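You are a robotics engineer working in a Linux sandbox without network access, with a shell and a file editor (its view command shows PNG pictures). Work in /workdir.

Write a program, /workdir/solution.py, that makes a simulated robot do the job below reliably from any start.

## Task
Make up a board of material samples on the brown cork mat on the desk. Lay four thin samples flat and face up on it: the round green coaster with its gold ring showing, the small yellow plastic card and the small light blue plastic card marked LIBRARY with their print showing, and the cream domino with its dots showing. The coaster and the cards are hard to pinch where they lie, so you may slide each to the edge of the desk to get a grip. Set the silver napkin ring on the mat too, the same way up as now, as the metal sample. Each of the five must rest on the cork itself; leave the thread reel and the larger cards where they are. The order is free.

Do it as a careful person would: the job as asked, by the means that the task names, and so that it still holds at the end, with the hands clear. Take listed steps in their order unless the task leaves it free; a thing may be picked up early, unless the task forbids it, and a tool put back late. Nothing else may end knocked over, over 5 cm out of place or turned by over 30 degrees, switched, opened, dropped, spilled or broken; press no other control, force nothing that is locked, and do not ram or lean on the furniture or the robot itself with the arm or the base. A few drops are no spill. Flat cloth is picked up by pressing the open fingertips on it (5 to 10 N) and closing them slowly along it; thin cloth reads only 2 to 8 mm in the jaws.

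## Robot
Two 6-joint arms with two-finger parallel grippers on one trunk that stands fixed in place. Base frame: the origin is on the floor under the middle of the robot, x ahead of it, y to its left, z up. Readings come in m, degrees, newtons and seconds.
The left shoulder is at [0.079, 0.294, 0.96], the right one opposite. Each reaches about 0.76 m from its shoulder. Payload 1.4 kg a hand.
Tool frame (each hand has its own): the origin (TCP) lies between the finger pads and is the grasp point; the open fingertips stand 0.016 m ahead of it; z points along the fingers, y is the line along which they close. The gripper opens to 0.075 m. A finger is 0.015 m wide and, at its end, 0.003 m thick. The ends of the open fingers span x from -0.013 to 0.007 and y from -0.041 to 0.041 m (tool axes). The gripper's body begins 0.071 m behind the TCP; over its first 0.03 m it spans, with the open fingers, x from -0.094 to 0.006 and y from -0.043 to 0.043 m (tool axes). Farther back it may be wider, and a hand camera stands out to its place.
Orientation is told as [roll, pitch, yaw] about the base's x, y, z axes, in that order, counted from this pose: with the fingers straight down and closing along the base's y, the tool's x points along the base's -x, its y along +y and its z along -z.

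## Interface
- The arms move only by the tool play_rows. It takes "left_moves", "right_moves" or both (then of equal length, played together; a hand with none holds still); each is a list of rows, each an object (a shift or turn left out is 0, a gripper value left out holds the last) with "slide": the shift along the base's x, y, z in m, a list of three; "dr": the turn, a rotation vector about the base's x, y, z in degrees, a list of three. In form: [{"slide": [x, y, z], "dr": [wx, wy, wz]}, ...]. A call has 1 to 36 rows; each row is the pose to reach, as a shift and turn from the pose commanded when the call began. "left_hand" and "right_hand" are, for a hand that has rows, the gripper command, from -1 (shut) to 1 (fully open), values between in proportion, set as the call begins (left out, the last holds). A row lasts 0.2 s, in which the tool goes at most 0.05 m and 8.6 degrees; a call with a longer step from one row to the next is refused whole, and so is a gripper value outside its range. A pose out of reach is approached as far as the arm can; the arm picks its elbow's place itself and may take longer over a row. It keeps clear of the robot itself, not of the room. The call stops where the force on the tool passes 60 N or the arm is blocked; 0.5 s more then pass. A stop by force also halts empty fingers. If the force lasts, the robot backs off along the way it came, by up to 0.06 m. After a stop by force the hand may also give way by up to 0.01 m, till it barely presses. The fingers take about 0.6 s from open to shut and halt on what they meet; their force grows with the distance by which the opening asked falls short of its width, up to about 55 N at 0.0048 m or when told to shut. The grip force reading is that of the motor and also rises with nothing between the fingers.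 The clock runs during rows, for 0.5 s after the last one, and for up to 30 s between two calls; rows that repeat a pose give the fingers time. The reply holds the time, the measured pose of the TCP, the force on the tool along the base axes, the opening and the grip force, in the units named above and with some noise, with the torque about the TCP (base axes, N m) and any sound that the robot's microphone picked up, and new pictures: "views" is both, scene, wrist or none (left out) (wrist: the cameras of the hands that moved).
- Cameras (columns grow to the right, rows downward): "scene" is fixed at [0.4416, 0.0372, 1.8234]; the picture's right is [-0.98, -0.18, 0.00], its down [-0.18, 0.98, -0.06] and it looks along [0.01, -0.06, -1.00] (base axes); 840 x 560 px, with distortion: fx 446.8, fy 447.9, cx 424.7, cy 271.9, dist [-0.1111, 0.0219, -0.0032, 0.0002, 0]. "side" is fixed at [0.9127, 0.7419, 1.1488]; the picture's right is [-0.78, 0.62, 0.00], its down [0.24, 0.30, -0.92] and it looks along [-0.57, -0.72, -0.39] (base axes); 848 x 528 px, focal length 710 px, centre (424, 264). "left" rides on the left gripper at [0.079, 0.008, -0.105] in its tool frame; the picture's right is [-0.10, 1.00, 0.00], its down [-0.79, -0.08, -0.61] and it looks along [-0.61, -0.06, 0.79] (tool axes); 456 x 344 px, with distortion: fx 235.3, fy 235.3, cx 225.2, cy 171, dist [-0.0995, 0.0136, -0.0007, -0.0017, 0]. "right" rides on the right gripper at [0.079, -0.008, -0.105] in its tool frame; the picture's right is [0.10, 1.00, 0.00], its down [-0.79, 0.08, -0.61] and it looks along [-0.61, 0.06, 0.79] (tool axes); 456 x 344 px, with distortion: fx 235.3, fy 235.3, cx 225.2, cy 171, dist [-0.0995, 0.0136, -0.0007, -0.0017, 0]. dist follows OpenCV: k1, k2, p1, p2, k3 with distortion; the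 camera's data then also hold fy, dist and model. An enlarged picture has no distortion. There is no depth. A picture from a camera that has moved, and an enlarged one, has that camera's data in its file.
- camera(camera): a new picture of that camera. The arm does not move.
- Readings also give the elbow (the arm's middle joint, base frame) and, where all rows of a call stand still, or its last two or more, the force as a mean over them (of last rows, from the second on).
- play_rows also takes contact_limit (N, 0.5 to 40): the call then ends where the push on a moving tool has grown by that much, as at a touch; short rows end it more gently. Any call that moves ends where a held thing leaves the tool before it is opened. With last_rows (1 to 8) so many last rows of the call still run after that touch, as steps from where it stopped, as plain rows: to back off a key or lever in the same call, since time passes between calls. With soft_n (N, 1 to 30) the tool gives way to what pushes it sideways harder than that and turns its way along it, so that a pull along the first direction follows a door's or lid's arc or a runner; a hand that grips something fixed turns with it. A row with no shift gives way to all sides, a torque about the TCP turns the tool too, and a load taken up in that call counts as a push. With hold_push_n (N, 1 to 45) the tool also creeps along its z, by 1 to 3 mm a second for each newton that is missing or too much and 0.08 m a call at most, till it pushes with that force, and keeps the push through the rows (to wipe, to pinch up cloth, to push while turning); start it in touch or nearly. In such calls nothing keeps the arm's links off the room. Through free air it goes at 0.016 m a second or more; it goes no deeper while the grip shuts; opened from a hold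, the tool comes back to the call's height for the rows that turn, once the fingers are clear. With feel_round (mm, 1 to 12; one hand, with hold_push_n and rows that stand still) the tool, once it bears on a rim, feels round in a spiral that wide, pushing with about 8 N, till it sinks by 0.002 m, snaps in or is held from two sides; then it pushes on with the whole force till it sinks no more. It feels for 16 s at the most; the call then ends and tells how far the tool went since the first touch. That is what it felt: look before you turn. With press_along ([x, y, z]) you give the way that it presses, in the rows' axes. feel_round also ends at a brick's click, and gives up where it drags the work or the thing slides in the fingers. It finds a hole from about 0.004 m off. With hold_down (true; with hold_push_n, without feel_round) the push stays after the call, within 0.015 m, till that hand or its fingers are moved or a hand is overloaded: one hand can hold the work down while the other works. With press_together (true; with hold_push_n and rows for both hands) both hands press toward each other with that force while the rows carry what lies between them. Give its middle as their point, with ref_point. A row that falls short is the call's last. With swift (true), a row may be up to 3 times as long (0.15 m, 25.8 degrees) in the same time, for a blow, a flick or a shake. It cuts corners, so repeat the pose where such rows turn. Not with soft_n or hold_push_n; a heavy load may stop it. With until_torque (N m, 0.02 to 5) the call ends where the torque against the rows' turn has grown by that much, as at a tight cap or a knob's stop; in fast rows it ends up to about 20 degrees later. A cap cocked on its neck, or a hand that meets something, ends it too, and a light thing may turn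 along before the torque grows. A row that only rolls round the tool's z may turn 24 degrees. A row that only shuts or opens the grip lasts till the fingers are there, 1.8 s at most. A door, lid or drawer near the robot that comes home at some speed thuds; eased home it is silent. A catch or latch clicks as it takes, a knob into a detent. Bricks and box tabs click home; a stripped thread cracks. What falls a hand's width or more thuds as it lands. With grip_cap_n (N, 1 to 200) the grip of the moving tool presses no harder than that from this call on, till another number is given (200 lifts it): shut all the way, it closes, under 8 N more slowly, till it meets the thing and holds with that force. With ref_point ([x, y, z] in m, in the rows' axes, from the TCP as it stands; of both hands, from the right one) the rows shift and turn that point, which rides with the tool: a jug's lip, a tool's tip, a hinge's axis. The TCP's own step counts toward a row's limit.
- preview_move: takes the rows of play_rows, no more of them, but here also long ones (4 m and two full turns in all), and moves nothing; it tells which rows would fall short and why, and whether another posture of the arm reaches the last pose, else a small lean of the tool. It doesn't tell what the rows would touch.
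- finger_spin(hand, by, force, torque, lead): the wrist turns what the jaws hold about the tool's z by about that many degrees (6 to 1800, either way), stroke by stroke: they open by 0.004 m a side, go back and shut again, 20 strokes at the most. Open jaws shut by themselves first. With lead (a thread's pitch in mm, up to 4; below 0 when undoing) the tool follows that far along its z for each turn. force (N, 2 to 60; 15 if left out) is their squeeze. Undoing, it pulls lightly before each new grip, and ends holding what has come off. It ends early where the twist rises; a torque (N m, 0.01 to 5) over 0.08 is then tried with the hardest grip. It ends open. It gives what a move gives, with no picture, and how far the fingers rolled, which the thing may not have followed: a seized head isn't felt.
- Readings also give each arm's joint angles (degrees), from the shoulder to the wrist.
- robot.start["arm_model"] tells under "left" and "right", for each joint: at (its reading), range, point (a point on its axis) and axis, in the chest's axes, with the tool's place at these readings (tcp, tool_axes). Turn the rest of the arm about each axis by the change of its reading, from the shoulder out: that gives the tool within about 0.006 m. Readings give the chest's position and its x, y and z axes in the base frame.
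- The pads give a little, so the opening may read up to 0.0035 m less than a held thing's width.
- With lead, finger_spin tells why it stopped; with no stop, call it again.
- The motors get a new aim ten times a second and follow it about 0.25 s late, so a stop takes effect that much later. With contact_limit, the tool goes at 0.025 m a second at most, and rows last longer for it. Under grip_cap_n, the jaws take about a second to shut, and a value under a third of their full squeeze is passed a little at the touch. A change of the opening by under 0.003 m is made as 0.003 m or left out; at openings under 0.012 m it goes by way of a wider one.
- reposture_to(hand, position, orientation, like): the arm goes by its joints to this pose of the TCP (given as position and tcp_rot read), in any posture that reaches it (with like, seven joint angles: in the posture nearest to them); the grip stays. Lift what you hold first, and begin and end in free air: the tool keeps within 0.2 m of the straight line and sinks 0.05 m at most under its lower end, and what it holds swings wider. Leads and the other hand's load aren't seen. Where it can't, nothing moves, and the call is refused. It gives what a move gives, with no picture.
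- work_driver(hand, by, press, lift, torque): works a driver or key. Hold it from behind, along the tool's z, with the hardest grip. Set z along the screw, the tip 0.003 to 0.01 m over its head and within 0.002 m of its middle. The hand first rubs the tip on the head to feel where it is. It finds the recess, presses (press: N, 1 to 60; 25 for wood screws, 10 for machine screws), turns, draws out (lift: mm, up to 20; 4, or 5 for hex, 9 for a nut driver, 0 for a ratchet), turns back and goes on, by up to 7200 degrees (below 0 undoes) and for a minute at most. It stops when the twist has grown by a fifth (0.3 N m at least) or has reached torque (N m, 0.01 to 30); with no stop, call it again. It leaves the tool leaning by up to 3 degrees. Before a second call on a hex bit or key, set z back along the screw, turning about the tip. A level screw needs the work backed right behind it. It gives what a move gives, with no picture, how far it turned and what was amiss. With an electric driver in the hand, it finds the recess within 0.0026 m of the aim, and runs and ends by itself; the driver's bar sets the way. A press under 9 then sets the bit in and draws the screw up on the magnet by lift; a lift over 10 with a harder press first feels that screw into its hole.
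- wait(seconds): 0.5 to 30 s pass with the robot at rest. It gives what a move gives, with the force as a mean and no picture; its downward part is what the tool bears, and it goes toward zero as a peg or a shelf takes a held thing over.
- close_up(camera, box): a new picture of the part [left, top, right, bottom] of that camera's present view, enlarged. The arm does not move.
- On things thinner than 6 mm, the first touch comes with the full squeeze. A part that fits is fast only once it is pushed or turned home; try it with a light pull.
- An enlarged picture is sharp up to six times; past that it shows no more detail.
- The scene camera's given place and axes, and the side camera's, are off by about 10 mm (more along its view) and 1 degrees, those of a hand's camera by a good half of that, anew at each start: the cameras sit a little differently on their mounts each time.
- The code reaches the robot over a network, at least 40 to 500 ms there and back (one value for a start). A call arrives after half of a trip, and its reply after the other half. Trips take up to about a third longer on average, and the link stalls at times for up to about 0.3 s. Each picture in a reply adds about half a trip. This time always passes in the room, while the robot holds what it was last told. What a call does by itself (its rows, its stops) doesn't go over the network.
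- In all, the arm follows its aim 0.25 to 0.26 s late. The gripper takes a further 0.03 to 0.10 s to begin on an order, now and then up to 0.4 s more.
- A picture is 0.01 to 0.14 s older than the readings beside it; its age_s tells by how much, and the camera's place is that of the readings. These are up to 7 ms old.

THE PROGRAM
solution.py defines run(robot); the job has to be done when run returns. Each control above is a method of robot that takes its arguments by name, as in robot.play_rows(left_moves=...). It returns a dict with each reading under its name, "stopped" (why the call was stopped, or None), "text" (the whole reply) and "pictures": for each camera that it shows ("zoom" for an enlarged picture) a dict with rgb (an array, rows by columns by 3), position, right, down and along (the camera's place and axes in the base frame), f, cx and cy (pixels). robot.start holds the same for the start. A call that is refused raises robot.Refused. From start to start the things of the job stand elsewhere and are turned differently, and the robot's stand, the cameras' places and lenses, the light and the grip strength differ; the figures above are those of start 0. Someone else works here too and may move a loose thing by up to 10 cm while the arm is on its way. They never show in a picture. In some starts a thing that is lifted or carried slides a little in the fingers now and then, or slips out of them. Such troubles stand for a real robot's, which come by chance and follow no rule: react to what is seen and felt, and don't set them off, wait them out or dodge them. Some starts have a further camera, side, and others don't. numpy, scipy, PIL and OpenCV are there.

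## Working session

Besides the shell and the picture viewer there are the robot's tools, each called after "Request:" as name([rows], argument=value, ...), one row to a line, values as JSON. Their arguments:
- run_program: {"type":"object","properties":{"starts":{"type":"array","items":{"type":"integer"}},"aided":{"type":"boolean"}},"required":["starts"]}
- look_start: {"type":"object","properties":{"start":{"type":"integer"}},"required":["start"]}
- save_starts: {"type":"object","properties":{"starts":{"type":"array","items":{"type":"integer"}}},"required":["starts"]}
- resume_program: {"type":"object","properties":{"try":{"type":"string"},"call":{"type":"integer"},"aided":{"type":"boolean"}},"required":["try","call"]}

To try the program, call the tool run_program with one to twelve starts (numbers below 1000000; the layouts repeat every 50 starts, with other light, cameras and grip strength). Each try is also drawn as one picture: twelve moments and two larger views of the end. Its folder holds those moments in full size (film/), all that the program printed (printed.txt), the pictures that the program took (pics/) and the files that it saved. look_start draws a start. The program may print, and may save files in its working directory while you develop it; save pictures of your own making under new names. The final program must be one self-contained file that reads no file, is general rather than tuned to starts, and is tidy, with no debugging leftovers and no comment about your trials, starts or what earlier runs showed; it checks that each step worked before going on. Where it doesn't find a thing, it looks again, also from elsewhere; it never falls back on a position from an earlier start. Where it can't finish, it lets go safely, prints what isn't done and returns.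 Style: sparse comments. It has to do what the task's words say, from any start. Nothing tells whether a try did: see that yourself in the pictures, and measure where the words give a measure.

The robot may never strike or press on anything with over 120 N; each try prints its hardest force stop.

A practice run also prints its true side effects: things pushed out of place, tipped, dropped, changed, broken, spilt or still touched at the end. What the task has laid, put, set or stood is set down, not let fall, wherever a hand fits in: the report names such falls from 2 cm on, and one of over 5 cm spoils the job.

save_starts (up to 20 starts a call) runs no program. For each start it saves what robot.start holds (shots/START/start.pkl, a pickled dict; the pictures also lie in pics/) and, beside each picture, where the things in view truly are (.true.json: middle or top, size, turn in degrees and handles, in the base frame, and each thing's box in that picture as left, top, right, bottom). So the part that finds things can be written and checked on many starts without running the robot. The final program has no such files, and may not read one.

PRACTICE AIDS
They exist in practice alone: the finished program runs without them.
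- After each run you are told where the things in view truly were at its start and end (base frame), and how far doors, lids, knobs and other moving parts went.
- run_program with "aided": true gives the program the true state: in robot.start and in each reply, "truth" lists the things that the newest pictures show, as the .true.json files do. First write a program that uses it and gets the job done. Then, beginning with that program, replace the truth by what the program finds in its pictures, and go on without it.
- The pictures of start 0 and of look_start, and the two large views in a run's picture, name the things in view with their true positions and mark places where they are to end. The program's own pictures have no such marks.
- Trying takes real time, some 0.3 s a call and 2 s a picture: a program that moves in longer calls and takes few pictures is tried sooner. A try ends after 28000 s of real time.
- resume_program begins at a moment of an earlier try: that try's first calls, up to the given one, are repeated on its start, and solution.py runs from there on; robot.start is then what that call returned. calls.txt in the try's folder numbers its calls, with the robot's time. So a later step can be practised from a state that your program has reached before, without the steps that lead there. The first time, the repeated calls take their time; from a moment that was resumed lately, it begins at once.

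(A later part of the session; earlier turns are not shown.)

```bash
cd /workdir && ls && wc -l src/* dev/* && cat src/p1_vision.py
```

```text
__pycache__
dev
pics
runs
shots
solution.py
src
start0
view
   376 src/p1_vision.py
   266 src/p2_arm.py
   180 src/p3_desk.py
   245 src/p4_plan.py
   186 src/p5_job.py
    48 dev/base.py
    97 dev/base2.py
     6 dev/build.sh
  1807 dev/cal0.pkl
    38 dev/cal0.py
    34 dev/cal1.py
    17 dev/geo.py
    28 dev/kin.py
    11 dev/mont.py
    29 dev/t_vis.py
    50 dev/tail.py
    71 dev/vis0.py
  3489 total
"""Lays the coaster, both small cards, the domino and the napkin ring on the cork mat.

Everything is planned in a map frame: the scene camera's view of the desk, levelled and scaled
on things of known size. Each arm is registered to that map through its hand camera.
"""
import itertools
from dataclasses import dataclass

import cv2
import numpy as np
from scipy.optimize import least_squares
from scipy.spatial.transform import Rotation

DEG = np.pi / 180
UP = np.array([0.0, 0.0, 1.0])
DESK = 0.735  # the desk top in the map frame; its height for each arm is found by sight
SIZE = {
    "mat": (0.2595, 0.1895, 0.007),
    "coaster": (0.0958, 0.0958, 0.006),
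    "yellow card": (0.085, 0.054, 0.001),
    "blue card": (0.085, 0.054, 0.001),
    "domino": (0.048, 0.024, 0.008),
    "ring": (0.045, 0.045, 0.028),
    "reel": (0.030, 0.030, 0.045),
}
ROUND = ("coaster", "ring", "reel")
FLAT = ("coaster", "yellow card", "blue card")
OUTLINED = ("mat",) + FLAT
SAMPLES = FLAT + ("domino", "ring")
PIPS = np.array([[-0.012, 0], [0.006, 0.006], [0.006, -0.006], [0.018, 0.006], [0.018, -0.006]])
MAP_X, MAP_Y, MAP_RES = (0.26, 0.90), (-0.72, 0.72), 0.001


class Setback(Exception):
    """A step didn't work; the desk has to be looked at afresh."""


# ---------------------------------------------------------------- geometry

def rot(vector):
    return cv2.Rodrigues(np.asarray(vector, float))[0]


def rotvec(matrix):
    return Rotation.from_matrix(matrix).as_rotvec()


def heading(angle):
    return np.stack([np.cos(angle), np.sin(angle)], -1)


def turned(xy, angle):
    c, s = np.cos(angle), np.sin(angle)
    return np.stack([c * xy[..., 0] - s * xy[..., 1], s * xy[..., 0] + c * xy[..., 1]], -1)


def norm(v):
    return np.linalg.norm(v, axis=-1)


def distance(kind, pose, xy):
    """Signed distance from points to the footprint of a thing at pose (x, y, yaw)."""
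    if kind in ROUND:
        return norm(xy - pose[..., :2]) - SIZE[kind][0] / 2
    d = np.abs(turned(xy - pose[..., :2], -pose[..., 2])) - np.array(SIZE[kind][:2]) / 2
    return norm(np.maximum(d, 0)) + np.minimum(d.max(-1), 0)


def rim(kind, pose=np.zeros(3), count=24):
    points = heading(np.arange(count) * 2 * np.pi / count)
    if kind not in ROUND:
        points = points / np.abs(points).max(1, keepdims=True)
    return pose[..., :2] + turned(points * np.array(SIZE[kind][:2]) / 2, pose[..., 2])


# ---------------------------------------------------------------- pictures

def sample(image, uv):
    uv = np.asarray(uv, np.float32)
    return cv2.remap(image, uv[..., 0], uv[..., 1], cv2.INTER_LINEAR)


def blur(image, sigma):
    return cv2.GaussianBlur(image.astype(np.float32), (0, 0), sigma)


def morph(mask, operation, size):
    kernel = cv2.getStructuringElement(cv2.MORPH_ELLIPSE, (size, size))
    return cv2.morphologyEx(mask.astype(np.uint8), operation, kernel)


def tones(colour):
    """Log lightness, red over green and green over blue of colours relative to the desk's."""
    log = np.log(colour + 0.02)
    return log.mean(-1), log[..., 0] - log[..., 1], log[..., 1] - log[..., 2]


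def has_colour(kind, light, red, yellow):
    if kind == "mat":
        return (red > 0.13) & (yellow > 0.2) & (light > -1.3) & (abs(red - 0.79 * yellow) < 0.51 * yellow)
    if kind == "coaster":
        return (red < -0.07) & (yellow > -0.02) & (light < -0.45) & (yellow - red > 0.14)
    if kind == "yellow card":
        return (abs(yellow - 0.28) < 0.17) & (abs(red - 0.035) < 0.075) & (light > -0.55) & (red < 0.45 * yellow)
    return (red + yellow < -0.045) & (red < -0.02) & (light > -0.45)


class View:
    """A picture with its camera, in colours relative to the desk's white."""

    def __init__(self, rgb, origin, axes, matrix, dist=np.zeros(5), white=None):
        self.rgb, self.origin, self.axes, self.matrix, self.dist = rgb, origin, axes, matrix, dist
        self.white = self.desk_white() if white is None else white
        self.colour = (blur(rgb, 0.7) / self.white).astype(np.float32)
        self.tones = tones(self.colour)

    @classmethod
    def of(cls, picture, pose=None, white=None):
        if pose is None:
            axes = np.column_stack([picture["right"], picture["down"], picture["along"]])
            pose = np.array(picture["position"]), rot(rotvec(axes))
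        matrix = np.array([[picture["f"], 0, picture["cx"] - 0.5],
                           [0, picture.get("fy", picture["f"]), picture["cy"] - 0.5], [0, 0, 1]])
        return cls(picture["rgb"], *pose, matrix, np.array(picture.get("dist", np.zeros(5)), float), white)

    def desk_white(self):
        height, width = self.rgb.shape[:2]
        uv = np.mgrid[2:width:5, 2:height:5].reshape(2, -1).T
        xy = self.ground(uv)
        on_desk = (abs(xy[:, 0] - 0.62) < 0.15) & (abs(xy[:, 1]) < 0.6)
        if on_desk.sum() > 50:
            uv = uv[on_desk]
        colours = self.rgb[uv[:, 1], uv[:, 0]].astype(float)
        level = colours.min(1)
        return np.maximum(np.median(colours[level >= 0.85 * np.percentile(level, 95)], 0), 1)

    def rays(self, uv):
        uv = np.asarray(uv, float).reshape(-1, 1, 2)
        xy = cv2.undistortPointsIter(uv, self.matrix, self.dist, None, None, (3, 20, 1e-9))[:, 0]
        return np.column_stack([xy, np.ones(len(xy))])

    def ground(self, uv, z=DESK):
        d = self.rays(uv) @ self.axes.T
        return self.origin[:2] + d[:, :2] * (z - self.origin[2]) / np.minimum(d[:, 2:], -1e-3)

    def pixel(self, xy, z=DESK):
        d = (xy - self.origin[:2]) @ self.axes[:2] + np.multiply.outer(z - self.origin[2], self.axes[2])
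        depth = np.maximum(d[..., 2], 1e-3)
        x, y = d[..., 0] / depth, d[..., 1] / depth
        k1, k2, p1, p2, k3 = self.dist
        r = x * x + y * y
        gain = 1 + r * (k1 + r * (k2 + r * k3))
        bent = np.stack([x * gain + 2 * p1 * x * y + p2 * (r + 2 * x * x),
                         y * gain + 2 * p2 * x * y + p1 * (r + 2 * y * y)], -1)
        return bent * np.diag(self.matrix)[:2] + self.matrix[:2, 2]

    def shows(self, uv, border=2):
        return ((uv > border) & (uv < np.array(self.rgb.shape[1::-1]) - 1 - border)).all(-1)

    def blobs(self, kind):
        mask = morph(has_colour(kind, *self.tones), cv2.MORPH_OPEN, 3)
        if kind == "coaster":
            dark = (self.tones[0] < -0.45) & (self.tones[1] < 0.08)
            mask |= morph(morph(mask, cv2.MORPH_OPEN, 9), cv2.MORPH_DILATE, 19) & dark
        mask = morph(mask, cv2.MORPH_CLOSE, 7)
        contours = cv2.findContours(mask, cv2.RETR_EXTERNAL, cv2.CHAIN_APPROX_NONE)[0]
        return [c[:, 0] for c in contours if cv2.contourArea(c) > 250]


class Outline:
    """Sub-pixel edge points of a coloured blob, as rays of the camera that saw it."""

    def __init__(self, view, kind, contour):
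        count = len(contour)
        at = np.linspace(0, count, min(160 if kind == "mat" else 80, count // 3), endpoint=False).astype(int)
        along = (contour[(at + 5) % count] - contour[at - 5]).astype(float)
        along /= norm(along)[:, None] + 1e-9
        out = turned(along, np.pi / 2)
        uv = contour[at, None] + out[:, None] * np.arange(-5, 5.1, 0.5)[:, None]
        profile = sample(view.colour, uv)
        inner, outer = profile[:, :3].mean(1), profile[:, -3:].mean(1)
        if kind == "coaster":
            green = has_colour(kind, *tones(profile))
            inner[:] = np.median(profile[green], 0) if green.any() else 0
        step = outer - inner
        axis = step - (0.5 if kind == "coaster" else 0.95) * step.mean(1, keepdims=True)
        share = ((profile - inner[:, None]) * axis[:, None]).sum(2) / ((step * axis).sum(1)[:, None] + 1e-9)
        shift = 5.25 - 0.5 * np.clip(2 * share - 0.5, 0, 1).sum(1)
        lit = profile[:, -6:].max(2).min(1) > 0.48
        good = (has_colour(kind, *tones(inner)) & ~has_colour(kind, *tones(outer))
                & lit & (abs(shift) < 3.5) & view.shows(uv).all(1) & (norm(along) > 0.5))
        self.kind, self.count = kind, int(good.sum())
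        if self.count:
            points = (contour[at] + out * shift[:, None])[good]
            self.rays, here = view.rays(points), view.ground(points)
            a, b = view.ground(points + out[good]) - here, view.ground(points + along[good]) - here
            self.pixel_size = abs(a[:, 0] * b[:, 1] - a[:, 1] * b[:, 0]) / (norm(b) + 1e-9) + 1e-6

    def misfit(self, pose, z, origin, axes):
        """Distances in pixels between the edge points and the silhouette of the thing lying at z."""
        d = self.rays @ axes.T
        slope = d[:, :2] / np.minimum(d[:, 2:], -1e-3)
        bevel = 0.001 if self.kind == "mat" else 0
        low, high = (distance(self.kind, pose, origin[:2] + slope * (level - origin[2]))
                     for level in (z + bevel, z + SIZE[self.kind][2] - bevel))
        return np.minimum(low, high) / self.pixel_size


def robust_fit(residuals, guess):
    rough = least_squares(residuals, guess, loss="soft_l1", x_scale=0.01, max_nfev=60)
    return least_squares(residuals, rough.x, loss="cauchy", f_scale=0.7, x_scale=0.01, max_nfev=40)


# ---------------------------------------------------------------- finding things from above

def find_outlined(top, kind, height_at):
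    """The blob whose edge best fits the thing's known shape, as (pose, outline)."""
    length, width, _ = SIZE[kind]
    girth = np.pi * length if kind in ROUND else 2 * (length + width)
    best, found = 0.4, None
    for contour in top.blobs(kind):
        hull = cv2.convexHull(contour)[:, 0]
        if not 0.35 < cv2.contourArea(hull) * MAP_RES ** 2 / (length * width) < 1.6:
            continue
        outline = Outline(top, kind, contour)
        if outline.count < 15:
            continue
        z = height_at(top.ground(hull.mean(0))[0])
        centre, _, angle = cv2.minAreaRect(top.ground(hull, z).astype(np.float32))
        for yaw in (angle, angle + 90)[:1 if kind in ROUND else 2]:
            fit = robust_fit(lambda pose: outline.misfit(pose, z, top.origin, top.axes) / (1 + 8 * length),
                             np.r_[centre, yaw * DEG])
            spacing = cv2.arcLength(contour, True) * MAP_RES / min(160 if kind == "mat" else 80, len(contour) // 3)
            score = ((abs(fit.fun) < 1.2).sum() - (fit.fun > 2).sum()) * spacing / girth
            if score > best:
                best, found = score, (fit.x, outline)
    return found


def find_domino(top, height_at):
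    grey = top.colour.mean(2)
    spots = blur(grey, 3.5) - blur(grey, 1.0)
    peaks = (spots == cv2.dilate(spots, np.ones((7, 7)))) & (spots > 0.08)
    uv = np.argwhere(peaks)[:, ::-1].astype(float)[:30000]
    if len(uv) < len(PIPS):
        return None
    around = sample(top.colour.min(2), uv[:, None] + 4.7 * heading(np.arange(12) * 30 * DEG))
    middle = sample(grey, uv[:, None])[:, 0]
    uv = uv[(np.sort(around, 1)[:, 1] > middle + 0.2) & (np.median(around, 1) > 0.65)]
    if len(uv) < len(PIPS):
        return None
    xy = top.ground(uv, DESK + SIZE["domino"][2])
    span = PIPS[3] - PIPS[0]
    best, found = 0.0025, None
    for i, j in np.argwhere(abs(norm(xy[:, None] - xy) - norm(span)) < 0.003):
        yaw = np.arctan2(*(xy[j] - xy[i])[::-1]) - np.arctan2(span[1], span[0])
        chosen = norm((xy[i] + turned(PIPS - PIPS[0], yaw))[:, None] - xy).argmin(1)
        seen = top.ground(uv[chosen], height_at(xy[chosen].mean(0)) + SIZE["domino"][2])
        a, b = PIPS - PIPS.mean(0), seen - seen.mean(0)
        yaw = np.arctan2((a[:, 0] * b[:, 1] - a[:, 1] * b[:, 0]).sum(), (a * b).sum())
        error = norm(turned(a, yaw) - b).max()
        if error < best:
            best, found = error, np.r_[seen.mean(0) - turned(PIPS.mean(0), yaw), yaw]
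    return found


def radial_slope(top, image, centres, radius, z):
    """How the image changes outward across a level circle round each centre."""
    spokes = heading(np.arange(40) * 9 * DEG)
    inner, outer = (sample(image, top.pixel(centres[:, None] + (radius + d) * spokes, z)) for d in (-0.0012, 0.0012))
    return outer - inner


def dips(image, inner, outer, depth, count):
    """Pixels of the deepest blobs that are darker than what surrounds them."""
    contrast = blur(image, outer) - blur(image, inner)
    found = np.argwhere((contrast == cv2.dilate(contrast, np.ones((21, 21)))) & (contrast > depth))
    return found[np.argsort(-contrast[tuple(found.T)])[:count], ::-1]


def grid(centre, reach, step):
    ticks = np.arange(-reach, reach + step / 2, step)
    return centre + np.stack(np.meshgrid(ticks, ticks), -1).reshape(-1, 2)


def find_ring(top, height_at, on_desk):
    """A dark hollow inside a colourless rim with sharp inner and outer edges."""
    grey = top.colour.mean(2)
    radius, height = SIZE["ring"][0] / 2, SIZE["ring"][2]
    bore = radius - 0.004
    best, found = 0.5, None
    for uv in dips(grey, 8, 22, 0.04, 80):
        z = height_at(top.ground(uv)[0])
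        centre = top.ground(uv, z + height / 2)[0]
        if not on_desk(centre):
            continue
        centres = grid(centre, 0.01, 0.001)
        edges = [np.sqrt(np.minimum(abs(radial_slope(top, grey, centres, r, z + height)), 0.15) / 0.15).mean(1)
                 for r in (bore, radius)]
        score = np.sqrt(edges[0] * edges[1])
        centre = centres[score.argmax()]
        spokes = heading(np.arange(24) * 15 * DEG)[None]
        wall = sample(top.colour, top.pixel(centre + (radius - 0.002) * spokes, z + height))[0]
        hollow = sample(grey, top.pixel(centre + 0.005 * spokes, z + height / 2)).mean()
        tint = np.median(np.ptp(wall, axis=1) / (wall.mean(1) + 0.02))
        trace("ring?", centre, score.max(), tint, hollow, wall.mean(), level=2)  #D
        if score.max() > best and tint < 0.25 and 0.12 < hollow < wall.mean() - 0.05:
            best, found = score.max(), np.r_[centre, 0.0]
    return found


def find_reel(top, on_desk):
    """A plain white disc that stands out from its own shadow."""
    grey = top.colour.min(2)
    radius, z = SIZE["reel"][0] / 2, DESK + SIZE["reel"][2]
    best, found = 0.55, None
    for uv in dips(grey, 10, 30, 0.015, 120):
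        centre = top.ground(uv, z - 0.03)[0]
        if not on_desk(centre):
            continue
        centres = grid(centre, 0.027, 0.0015)
        slope = np.clip(-radial_slope(top, grey, centres, radius, z) / 0.08, -1, 1)
        score = (np.sign(slope) * np.sqrt(abs(slope))).mean(1)
        centre = centres[score.argmax()]
        face = sample(grey, top.pixel(grid(centre, 0.008, 0.002), z)[None])
        trace("reel?", centre, score.max(), face.min(), level=2)  #D
        if score.max() > best and face.min() > 0.75:
            best, found = score.max(), np.r_[centre, 0.0]
    return found


def find_edge(top):
    """The desk's front edge as (normal pointing onto the desk, offset): the innermost long step to white."""
    pale = blur(1.6 * top.colour[..., 2] - 0.6 * top.colour[..., 0], 0.8)
    ys, xs = np.arange(-0.55, 0.55, 0.004), np.arange(0.32, 0.58, 0.001)

    def steps(x, slope, width):
        xy = np.stack(np.broadcast_arrays(x[:, None] + slope * ys, ys), -1)
        inner, outer = (sample(pale, top.pixel(xy + [d, 0])) for d in (width, -width))
        return inner - outer, inner

    slopes = np.arange(-0.27, 0.27, 0.004)
    scores = []
    for slope in slopes:
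        (near, _), (far, inner) = steps(xs, slope, 0.003), steps(xs, slope, 0.007)
        scores.append((np.clip(np.minimum(near, far) / 0.08, 0, 1) * (inner > 0.8)).mean(1))
    i, j = np.unravel_index(np.argmax(scores), (len(slopes), len(xs)))
    trace("edge score", scores[i][j], level=2)  #D
    if scores[i][j] < 0.25:
        return None
    near = xs[j] + np.arange(-0.006, 0.006, 0.00025)
    step = steps(near, slopes[i], 0.001)[0]
    wide, inner = steps(xs[j:j + 1], slopes[i], 0.007)
    good = (wide[0] > 0.03) & (inner[0] > 0.8)
    x = (near[step.argmax(0)] + slopes[i] * ys)[good]
    offset, slope = robust_fit(lambda v: (v[0] + v[1] * ys[good] - x) / 0.001, [xs[j], slopes[i]]).x
    scale = np.hypot(1, slope)
    return np.array([1, -slope]) / scale, offset / scale


def from_above(views):
    """The scene camera's pictures merged into one that looks straight down, later ones on top."""
    origin = views[0].origin
    xs, ys = np.arange(MAP_X[1], MAP_X[0], -MAP_RES), np.arange(MAP_Y[1], MAP_Y[0], -MAP_RES)
    xy = np.stack(np.meshgrid(xs, ys, indexing="ij"), -1)
    rgb = np.zeros(xy.shape[:2] + (3,), np.uint8)
    for view in views:
        uv = view.pixel(xy)
        shown = view.shows(uv, 1)
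        rgb[shown] = sample(view.rgb, uv)[shown]
    focal = (origin[2] - DESK) / MAP_RES
    matrix = np.array([[focal, 0, (ys[0] - origin[1]) / MAP_RES], [0, focal, (xs[0] - origin[0]) / MAP_RES], [0, 0, 1]])
    axes = np.array([[0.0, -1, 0], [-1, 0, 0], [0, 0, -1]])
    return View(rgb, origin, axes, matrix, white=views[0].white)
```

```bash
cd /workdir && cat src/p2_arm.py
```

```text
# ---------------------------------------------------------------- the arms

OPEN = 0.075
TIP = np.array([0.001, 0.0, 0.016])
FINGERS_DOWN = np.diag([-1.0, 1.0, -1.0])
FINGERS_AHEAD = np.array([[0.0, 0, 1], [0, 1, 0], [-1, 0, 0]])


def spin(axis, angle):
    c, s = np.cos(angle), np.sin(angle)
    i, j = (axis + 1) % 3, (axis + 2) % 3
    matrix = np.zeros(np.shape(angle) + (3, 3))
    matrix[..., axis, axis] = 1
    matrix[..., i, i], matrix[..., i, j], matrix[..., j, i], matrix[..., j, j] = c, -s, s, c
    return matrix


def attitude(yaw, pitch, roll=0.0):
    """Tool axes for fingers heading to yaw and pitched down; unrolled, the jaws close sideways."""
    return spin(2, yaw) @ spin(1, pitch) @ spin(0, roll) @ FINGERS_AHEAD


def point(xy, z):
    xy = np.asarray(xy, float)
    return np.concatenate([xy, np.zeros_like(xy[..., :1])], -1) + np.multiply.outer(z, UP)


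def hand_points(opening):
    """Points on the fingers and on the rest of the hand, in tool axes from between the fingertips."""
    fingers = []
    for depth, back, thick in ((0, 0.005, 0.003), (0.012, 0.017, 0.005), (0.025, 0.03, 0.008),
                               (0.04, 0.045, 0.013), (0.055, 0.062, 0.018), (0.075, 0.095, 0.025)):
        for x in np.linspace(0.006, -back, 2 + int(back / 0.012)):
            fingers += [(x, side * (opening / 2 + t), -depth) for side in (-1, 1) for t in (0, thick)]
    body = list(itertools.product(np.linspace(-0.095, 0.006, 5), np.linspace(-0.043, 0.043, 5), (-0.087, -0.115)))
    body += [(x - 0.045, y, z) for x, y in 0.036 * heading(np.arange(8) * 45 * DEG) for z in (-0.15, -0.19, -0.22)]
    body += list(itertools.product((0.064, 0.098), (-0.022, 0.022), (-0.113, -0.145)))
    return np.array(fingers), np.array(body)


class Chain:
    """Closed-form kinematics of the fingertips; the joints are azimuth, three pitches, wrist yaw and roll."""

    def __init__(self, start, side):
        model, frame = start["arm_model"][side], np.array(start["chest axes"])
        points = start["chest position"] + np.array(model["point"] + [model["tcp"]]) @ frame
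        axes = np.array(model["axis"]) @ frame
        tool = (np.array(model["tool_axes"]) @ frame).T
        wrist = points[5] + axes[5] * ((points[6] - points[5]) @ axes[5])
        outward = np.cross(axes[1], UP)
        links = np.diff([points[1], points[3], points[4], wrist], axis=0)
        self.base = np.r_[points[0][:2], points[1][2]]
        self.neck = (points[1] - points[0]) @ outward
        self.lengths = norm(links)
        self.hand = (points[7] - wrist) @ tool + TIP
        bends = np.diff(np.arctan2(-links[:, 2], links @ outward), prepend=0)
        ranges = np.array(model["range"]) * DEG
        pitches = ranges[[1, 3, 4]] + (bends - np.array(model["at"])[[1, 3, 4]] * DEG)[:, None]
        self.limits = np.vstack([[-2, 2], pitches, ranges[5:] - ranges[5:].mean(1, keepdims=True)])
        self.limits[2, 0] = 8 * DEG

    def forward(self, q):
        pitches = np.cumsum(q[..., 1:4], -1)
        radius, drop = self.neck + np.cos(pitches) @ self.lengths, np.sin(pitches) @ self.lengths
        axes = spin(2, q[..., 0]) @ spin(1, pitches[..., 2]) @ attitude(q[..., 4], 0.0, q[..., 5])
        return self.base + point(heading(q[..., 0]) * radius[..., None], -drop) + axes @ self.hand, axes

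    def inverse(self, tip, axes):
        wrist = tip - axes @ self.hand - self.base
        azimuth = np.arctan2(wrist[..., 1], wrist[..., 0])
        m = spin(2, -azimuth) @ axes @ FINGERS_AHEAD.T
        pitch = np.arctan2(-m[..., 2, 0], m[..., 0, 0])
        yaw, roll = np.arcsin(np.clip(m[..., 1, 0], -1, 1)), np.arctan2(-m[..., 1, 2], m[..., 1, 1])
        upper, fore, link = self.lengths
        r, drop = norm(wrist[..., :2]) - self.neck - link * np.cos(pitch), -wrist[..., 2] - link * np.sin(pitch)
        elbow = np.arccos(np.clip((r * r + drop * drop - upper ** 2 - fore ** 2) / (2 * upper * fore), -1, 1))
        shoulder = np.arctan2(drop, r) - np.arctan2(fore * np.sin(elbow), upper + fore * np.cos(elbow))
        return np.stack([azimuth, shoulder, elbow, pitch - shoulder - elbow, yaw, roll], -1)

    def slack(self, q):
        """The angle left to the nearest joint limit, or less where the wrist nears the trunk."""
        pitches = np.cumsum(q[..., 1:3], -1)
        ahead = (self.neck + np.cos(pitches) @ self.lengths[:2]) * np.cos(q[..., 0])
        room = np.maximum(ahead - 0.15, -np.sin(pitches) @ self.lengths[:2] - 0.05)
        return np.minimum(np.minimum(q - self.limits[:, 0], self.limits[:, 1] - q).min(-1), 5 * room)


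class Registration:
    """Where an arm truly is on the map: base shift and tilt, joint offsets, sag, backlash and camera skew."""

    MEAN = np.r_[np.zeros(11), np.array([0.03, 0.03, 0.33, 0.14, 0.03, 0, 0, 0.05, 0.03, 0, 0, 0]) * DEG]
    SPREAD = np.r_[[0.025] * 3, np.array([0.5, 0.6, 1.2, 1.2, 1.2, 2.5, 2, 2.5, 0.05, 0.05, 0.15]
                                         + [0.035] * 6 + [0.5] * 3) * DEG]

    def __init__(self, chain, mount):
        self.chain, self.mount = chain, mount
        self.values, self.fixes = self.MEAN.copy(), []

    @staticmethod
    def joint_error(values, q, way):
        levers = np.cos(np.cumsum(q[..., 1:4], -1)) * [7.5, 4.6, 1.4]
        error = values[5:11] - values[14:20] * way + np.zeros_like(q)
        error[..., 1:4] += values[11:14] * np.cumsum(levers[..., ::-1], -1)[..., ::-1]
        return error

    def pose(self, q, way=0.0, values=None):
        values = self.values if values is None else values
        tip, axes = self.chain.forward(q + self.joint_error(values, q, way))
        tilt = rot([values[3], values[4], 0])
        return self.chain.base + values[:3] + (tip - self.chain.base) @ tilt.T, tilt @ axes

    def joints(self, tip, axes):
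        tilt = rot([self.values[3], self.values[4], 0])
        q = self.chain.inverse(self.chain.base + (tip - self.chain.base - self.values[:3]) @ tilt, tilt.T @ axes)
        read = q - self.joint_error(self.values, q, 0.0)
        read[..., 2] *= q[..., 2] > 0
        return read

    def camera(self, tip, axes):
        axes = axes @ rot(self.values[20:])
        return tip + axes @ self.mount[0], axes @ self.mount[1]

    def learn(self, q, way, tip, axes, information):
        self.fixes.append((q, way, tip, axes @ rot(self.values[20:]), np.linalg.inv(information + np.eye(6))))
        qs, ways, tips, frames, noise = map(np.array, zip(*self.fixes))
        unmodelled = np.tile(np.diag([0.0009] * 3 + [0.004] * 3) ** 2, (len(qs), 1, 1))
        unmodelled[-1] /= 4
        weights = np.linalg.cholesky(np.linalg.inv(noise + unmodelled))

        def residuals(scaled):
            tip, axes = self.pose(qs, ways, self.MEAN + scaled * self.SPREAD)
            axes = axes @ rot(scaled[20:] * self.SPREAD[20:])
            error = np.einsum("ni,nij->nj", np.hstack([tips - tip, rotvec(frames @ axes.swapaxes(1, 2))]), weights)
            return np.r_[(error / (1 + (error ** 2).sum(1, keepdims=True) / 16) ** 0.3).ravel(), scaled]

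        scaled = least_squares(residuals, (self.values - self.MEAN) / self.SPREAD, max_nfev=40).x
        self.values = self.MEAN + scaled * self.SPREAD


class Arm:
    """Moves one hand in map coordinates, allowing for the friction in its joints."""

    def __init__(self, robot, side):
        self.robot, self.side, self.outward = robot, side, 1 if side == "left" else -1
        self.chain = Chain(robot.start, side)
        self.way = np.zeros(6)
        self.lag = np.outer([-1, 1], [0.18, 0.65, 0.5, 0.33, 0.33, 0.36]) * DEG
        self.read(robot.start)
        self.aim = self.q.copy()
        tip, axes = self.chain.forward(self.q)
        view = View.of(robot.start["pictures"][side])
        self.model = Registration(self.chain, [(view.origin - tip) @ axes, axes.T @ view.axes])
        self.rest = self.chain.inverse(self.chain.base + [0.17, 0.2 * self.outward, -0.03],
                                       attitude(45 * DEG * self.outward, 80 * DEG))

    def read(self, reply):
        axes = Rotation.from_euler("xyz", reply[self.side + "_tcp_rot"], degrees=True).as_matrix() @ FINGERS_DOWN
        self.q = self.chain.inverse(reply[self.side + "_position"] + axes @ TIP, axes)
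        self.opening = reply[self.side + "_gripper_width"]
        self.reply = reply

    @property
    def pose(self):
        return self.model.pose(self.q, self.way)

    def slack(self, tip, axes):
        return self.chain.slack(self.model.joints(tip, axes))

    def play(self, path, opening=None, learn=0.0, **options):
        """Follows joint targets; learn is the share of the final miss that is put down to friction."""
        origin, frame = self.chain.forward(self.aim)
        aims, last, way = [self.aim], self.q, self.way
        for q in path:
            way = np.clip(way + (q - last) / (0.12 * DEG), -1, 1)
            backlash = self.model.values[14:20] * way
            aim = q + backlash + (self.lag[0] * (1 - way) + self.lag[1] * (1 + way)) / 2
            aim = np.clip(aim, self.chain.limits[:, 0] + 0.5 * DEG, self.chain.limits[:, 1] - 0.5 * DEG)
            tips, axes = self.chain.forward(np.array([aims[-1], aim]))
            parts = 1 + int(max(norm(tips[1] - tips[0]) / 0.043, norm(rotvec(axes[1] @ axes[0].T)) / (8 * DEG)))
            aims += list(np.linspace(aims[-1], aim, parts + 1)[1:])
            last = q
        if opening is not None:
            options[self.side + "_hand"] = float(np.clip(2 * opening / OPEN - 1, -1, 1))
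        for first in range(1, len(aims), 36):
            rows = [{"slide": (tip - axes @ TIP - origin + frame @ TIP).tolist(),
                     "dr": (rotvec(axes @ frame.T) / DEG).tolist()}
                    for tip, axes in zip(*self.chain.forward(np.array(aims[first:first + 36])))]
            self.read(self.robot.play_rows(**{self.side + "_moves": rows}, **options))
            trace_reply(self)  #D
            if self.reply["stopped"] or "out of reach" in self.reply["text"]:
                self.aim, self.way = self.q.copy(), np.zeros(6)
                raise Setback(f"the {self.side} arm stopped short: {self.reply['stopped'] or 'out of reach'}")
            self.aim = aims[first:first + 36][-1]
            origin, frame = self.chain.forward(self.aim)
        self.way = way
        self.lag += learn * np.array([way < -0.9, way > 0.9]) * (self.aim - self.q - self.lag)
        self.lag = np.clip(self.lag, -2 * DEG, 2 * DEG)

    def eased(self, path_at, step):
        """Joint targets along a path of 0..1 that start and end slowly, about step apart at the fastest."""
        tips, axes = self.model.pose(path_at(np.linspace(0, 1, 21)))
        turns = norm(rotvec(axes[1:] @ axes[:-1].swapaxes(1, 2)))
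        count = 2 + int(1.5 * np.maximum(norm(np.diff(tips, axis=0)), 0.3 * turns).sum() / step)
        return path_at((1 - np.cos(np.linspace(0, np.pi, count + 1)[1:])) / 2)

    def straight(self, start, end):
        turn = rotvec(end[1] @ start[1].T)
        return lambda s: self.model.joints(start[0] + np.outer(s, end[0] - start[0]),
                                           Rotation.from_rotvec(np.outer(s, turn)).as_matrix() @ start[1])

    def line(self, tip, axes, step=0.012, start=None, **options):
        self.play(self.eased(self.straight(start or self.pose, (tip, axes)), step), **options)

    def reach(self, tip, axes, within=0.0012, **options):
        """A straight move through free air, corrected till the readings agree."""
        self.line(tip, axes, learn=0.5, **options)
        for _ in range(3):
            trace("  miss", (self.pose[0] - tip) * 1000, level=2)  #D
            if norm(self.pose[0] - tip) < within:
                break
            self.play([self.model.joints(tip, axes)], learn=0.5)
        trace("  reached", self.pose[0], "miss", (self.pose[0] - tip) * 1000)  #D

    def grip(self, opening, rows=4, **options):
        options[self.side + "_hand"] = float(np.clip(2 * opening / OPEN - 1, -1, 1))
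        self.read(self.robot.play_rows(**{self.side + "_moves": [{"slide": [0, 0, 0]}] * rows}, **options))
        trace_reply(self)  #D

    def picture(self):
        return self.robot.camera(camera=self.side)["pictures"][self.side]

    def find_mount(self):
        """Places the hand camera against the open fingertips that it sees; False if they don't stand out."""
        corners = np.array([[0.0045, side * (self.opening / 2 + 0.0013), -0.0004] for side in (-1, 1)])
        whole = View.of(self.robot.start["pictures"][self.side], self.model.mount)
        u, v = whole.pixel(corners[:, :2], corners[:, 2]).mean(0).astype(int).tolist()
        picture = self.robot.close_up(camera=self.side, box=[u - 112, v - 84, u + 112, v + 84])["pictures"]["zoom"]
        view = View.of(picture, self.model.mount)
        bright = blur(view.rgb.max(2), 0.7)
        black, white = np.percentile(bright, [4, 85])
        dark = morph(bright < black + 0.4 * (white - black), cv2.MORPH_OPEN, 3)
        height, width = dark.shape
        ends = []
        for left in (0, width // 2):
            _, labels, stats, _ = cv2.connectedComponentsWithStats(dark[:, left:left + width // 2])
            rooted = [k for k in np.unique(labels[-1]) if k]
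            if not rooted:
                return False
            rows, columns = np.nonzero(labels == max(rooted, key=lambda k: stats[k, cv2.CC_STAT_AREA]))
            if not 3 < (rows == rows.min() + 8).sum() < 22:
                return False
            ends.append([left + columns[rows < rows.min() + 2].mean(), rows.min() - 1])
        seen = view.rays(ends)[:, :2]

        def residuals(origin):
            d = (corners - origin) @ view.axes
            return (d[:, :2] / d[:, 2:] - seen).ravel()

        fit = least_squares(residuals, view.origin)
        trace("mount", self.side, (fit.x - view.origin) * 1000, abs(fit.fun).max())  #D
        if abs(fit.fun).max() > 0.008 or norm(fit.x - view.origin) > 0.025:
            return False
        self.model.mount[0] = fit.x
        return True
```

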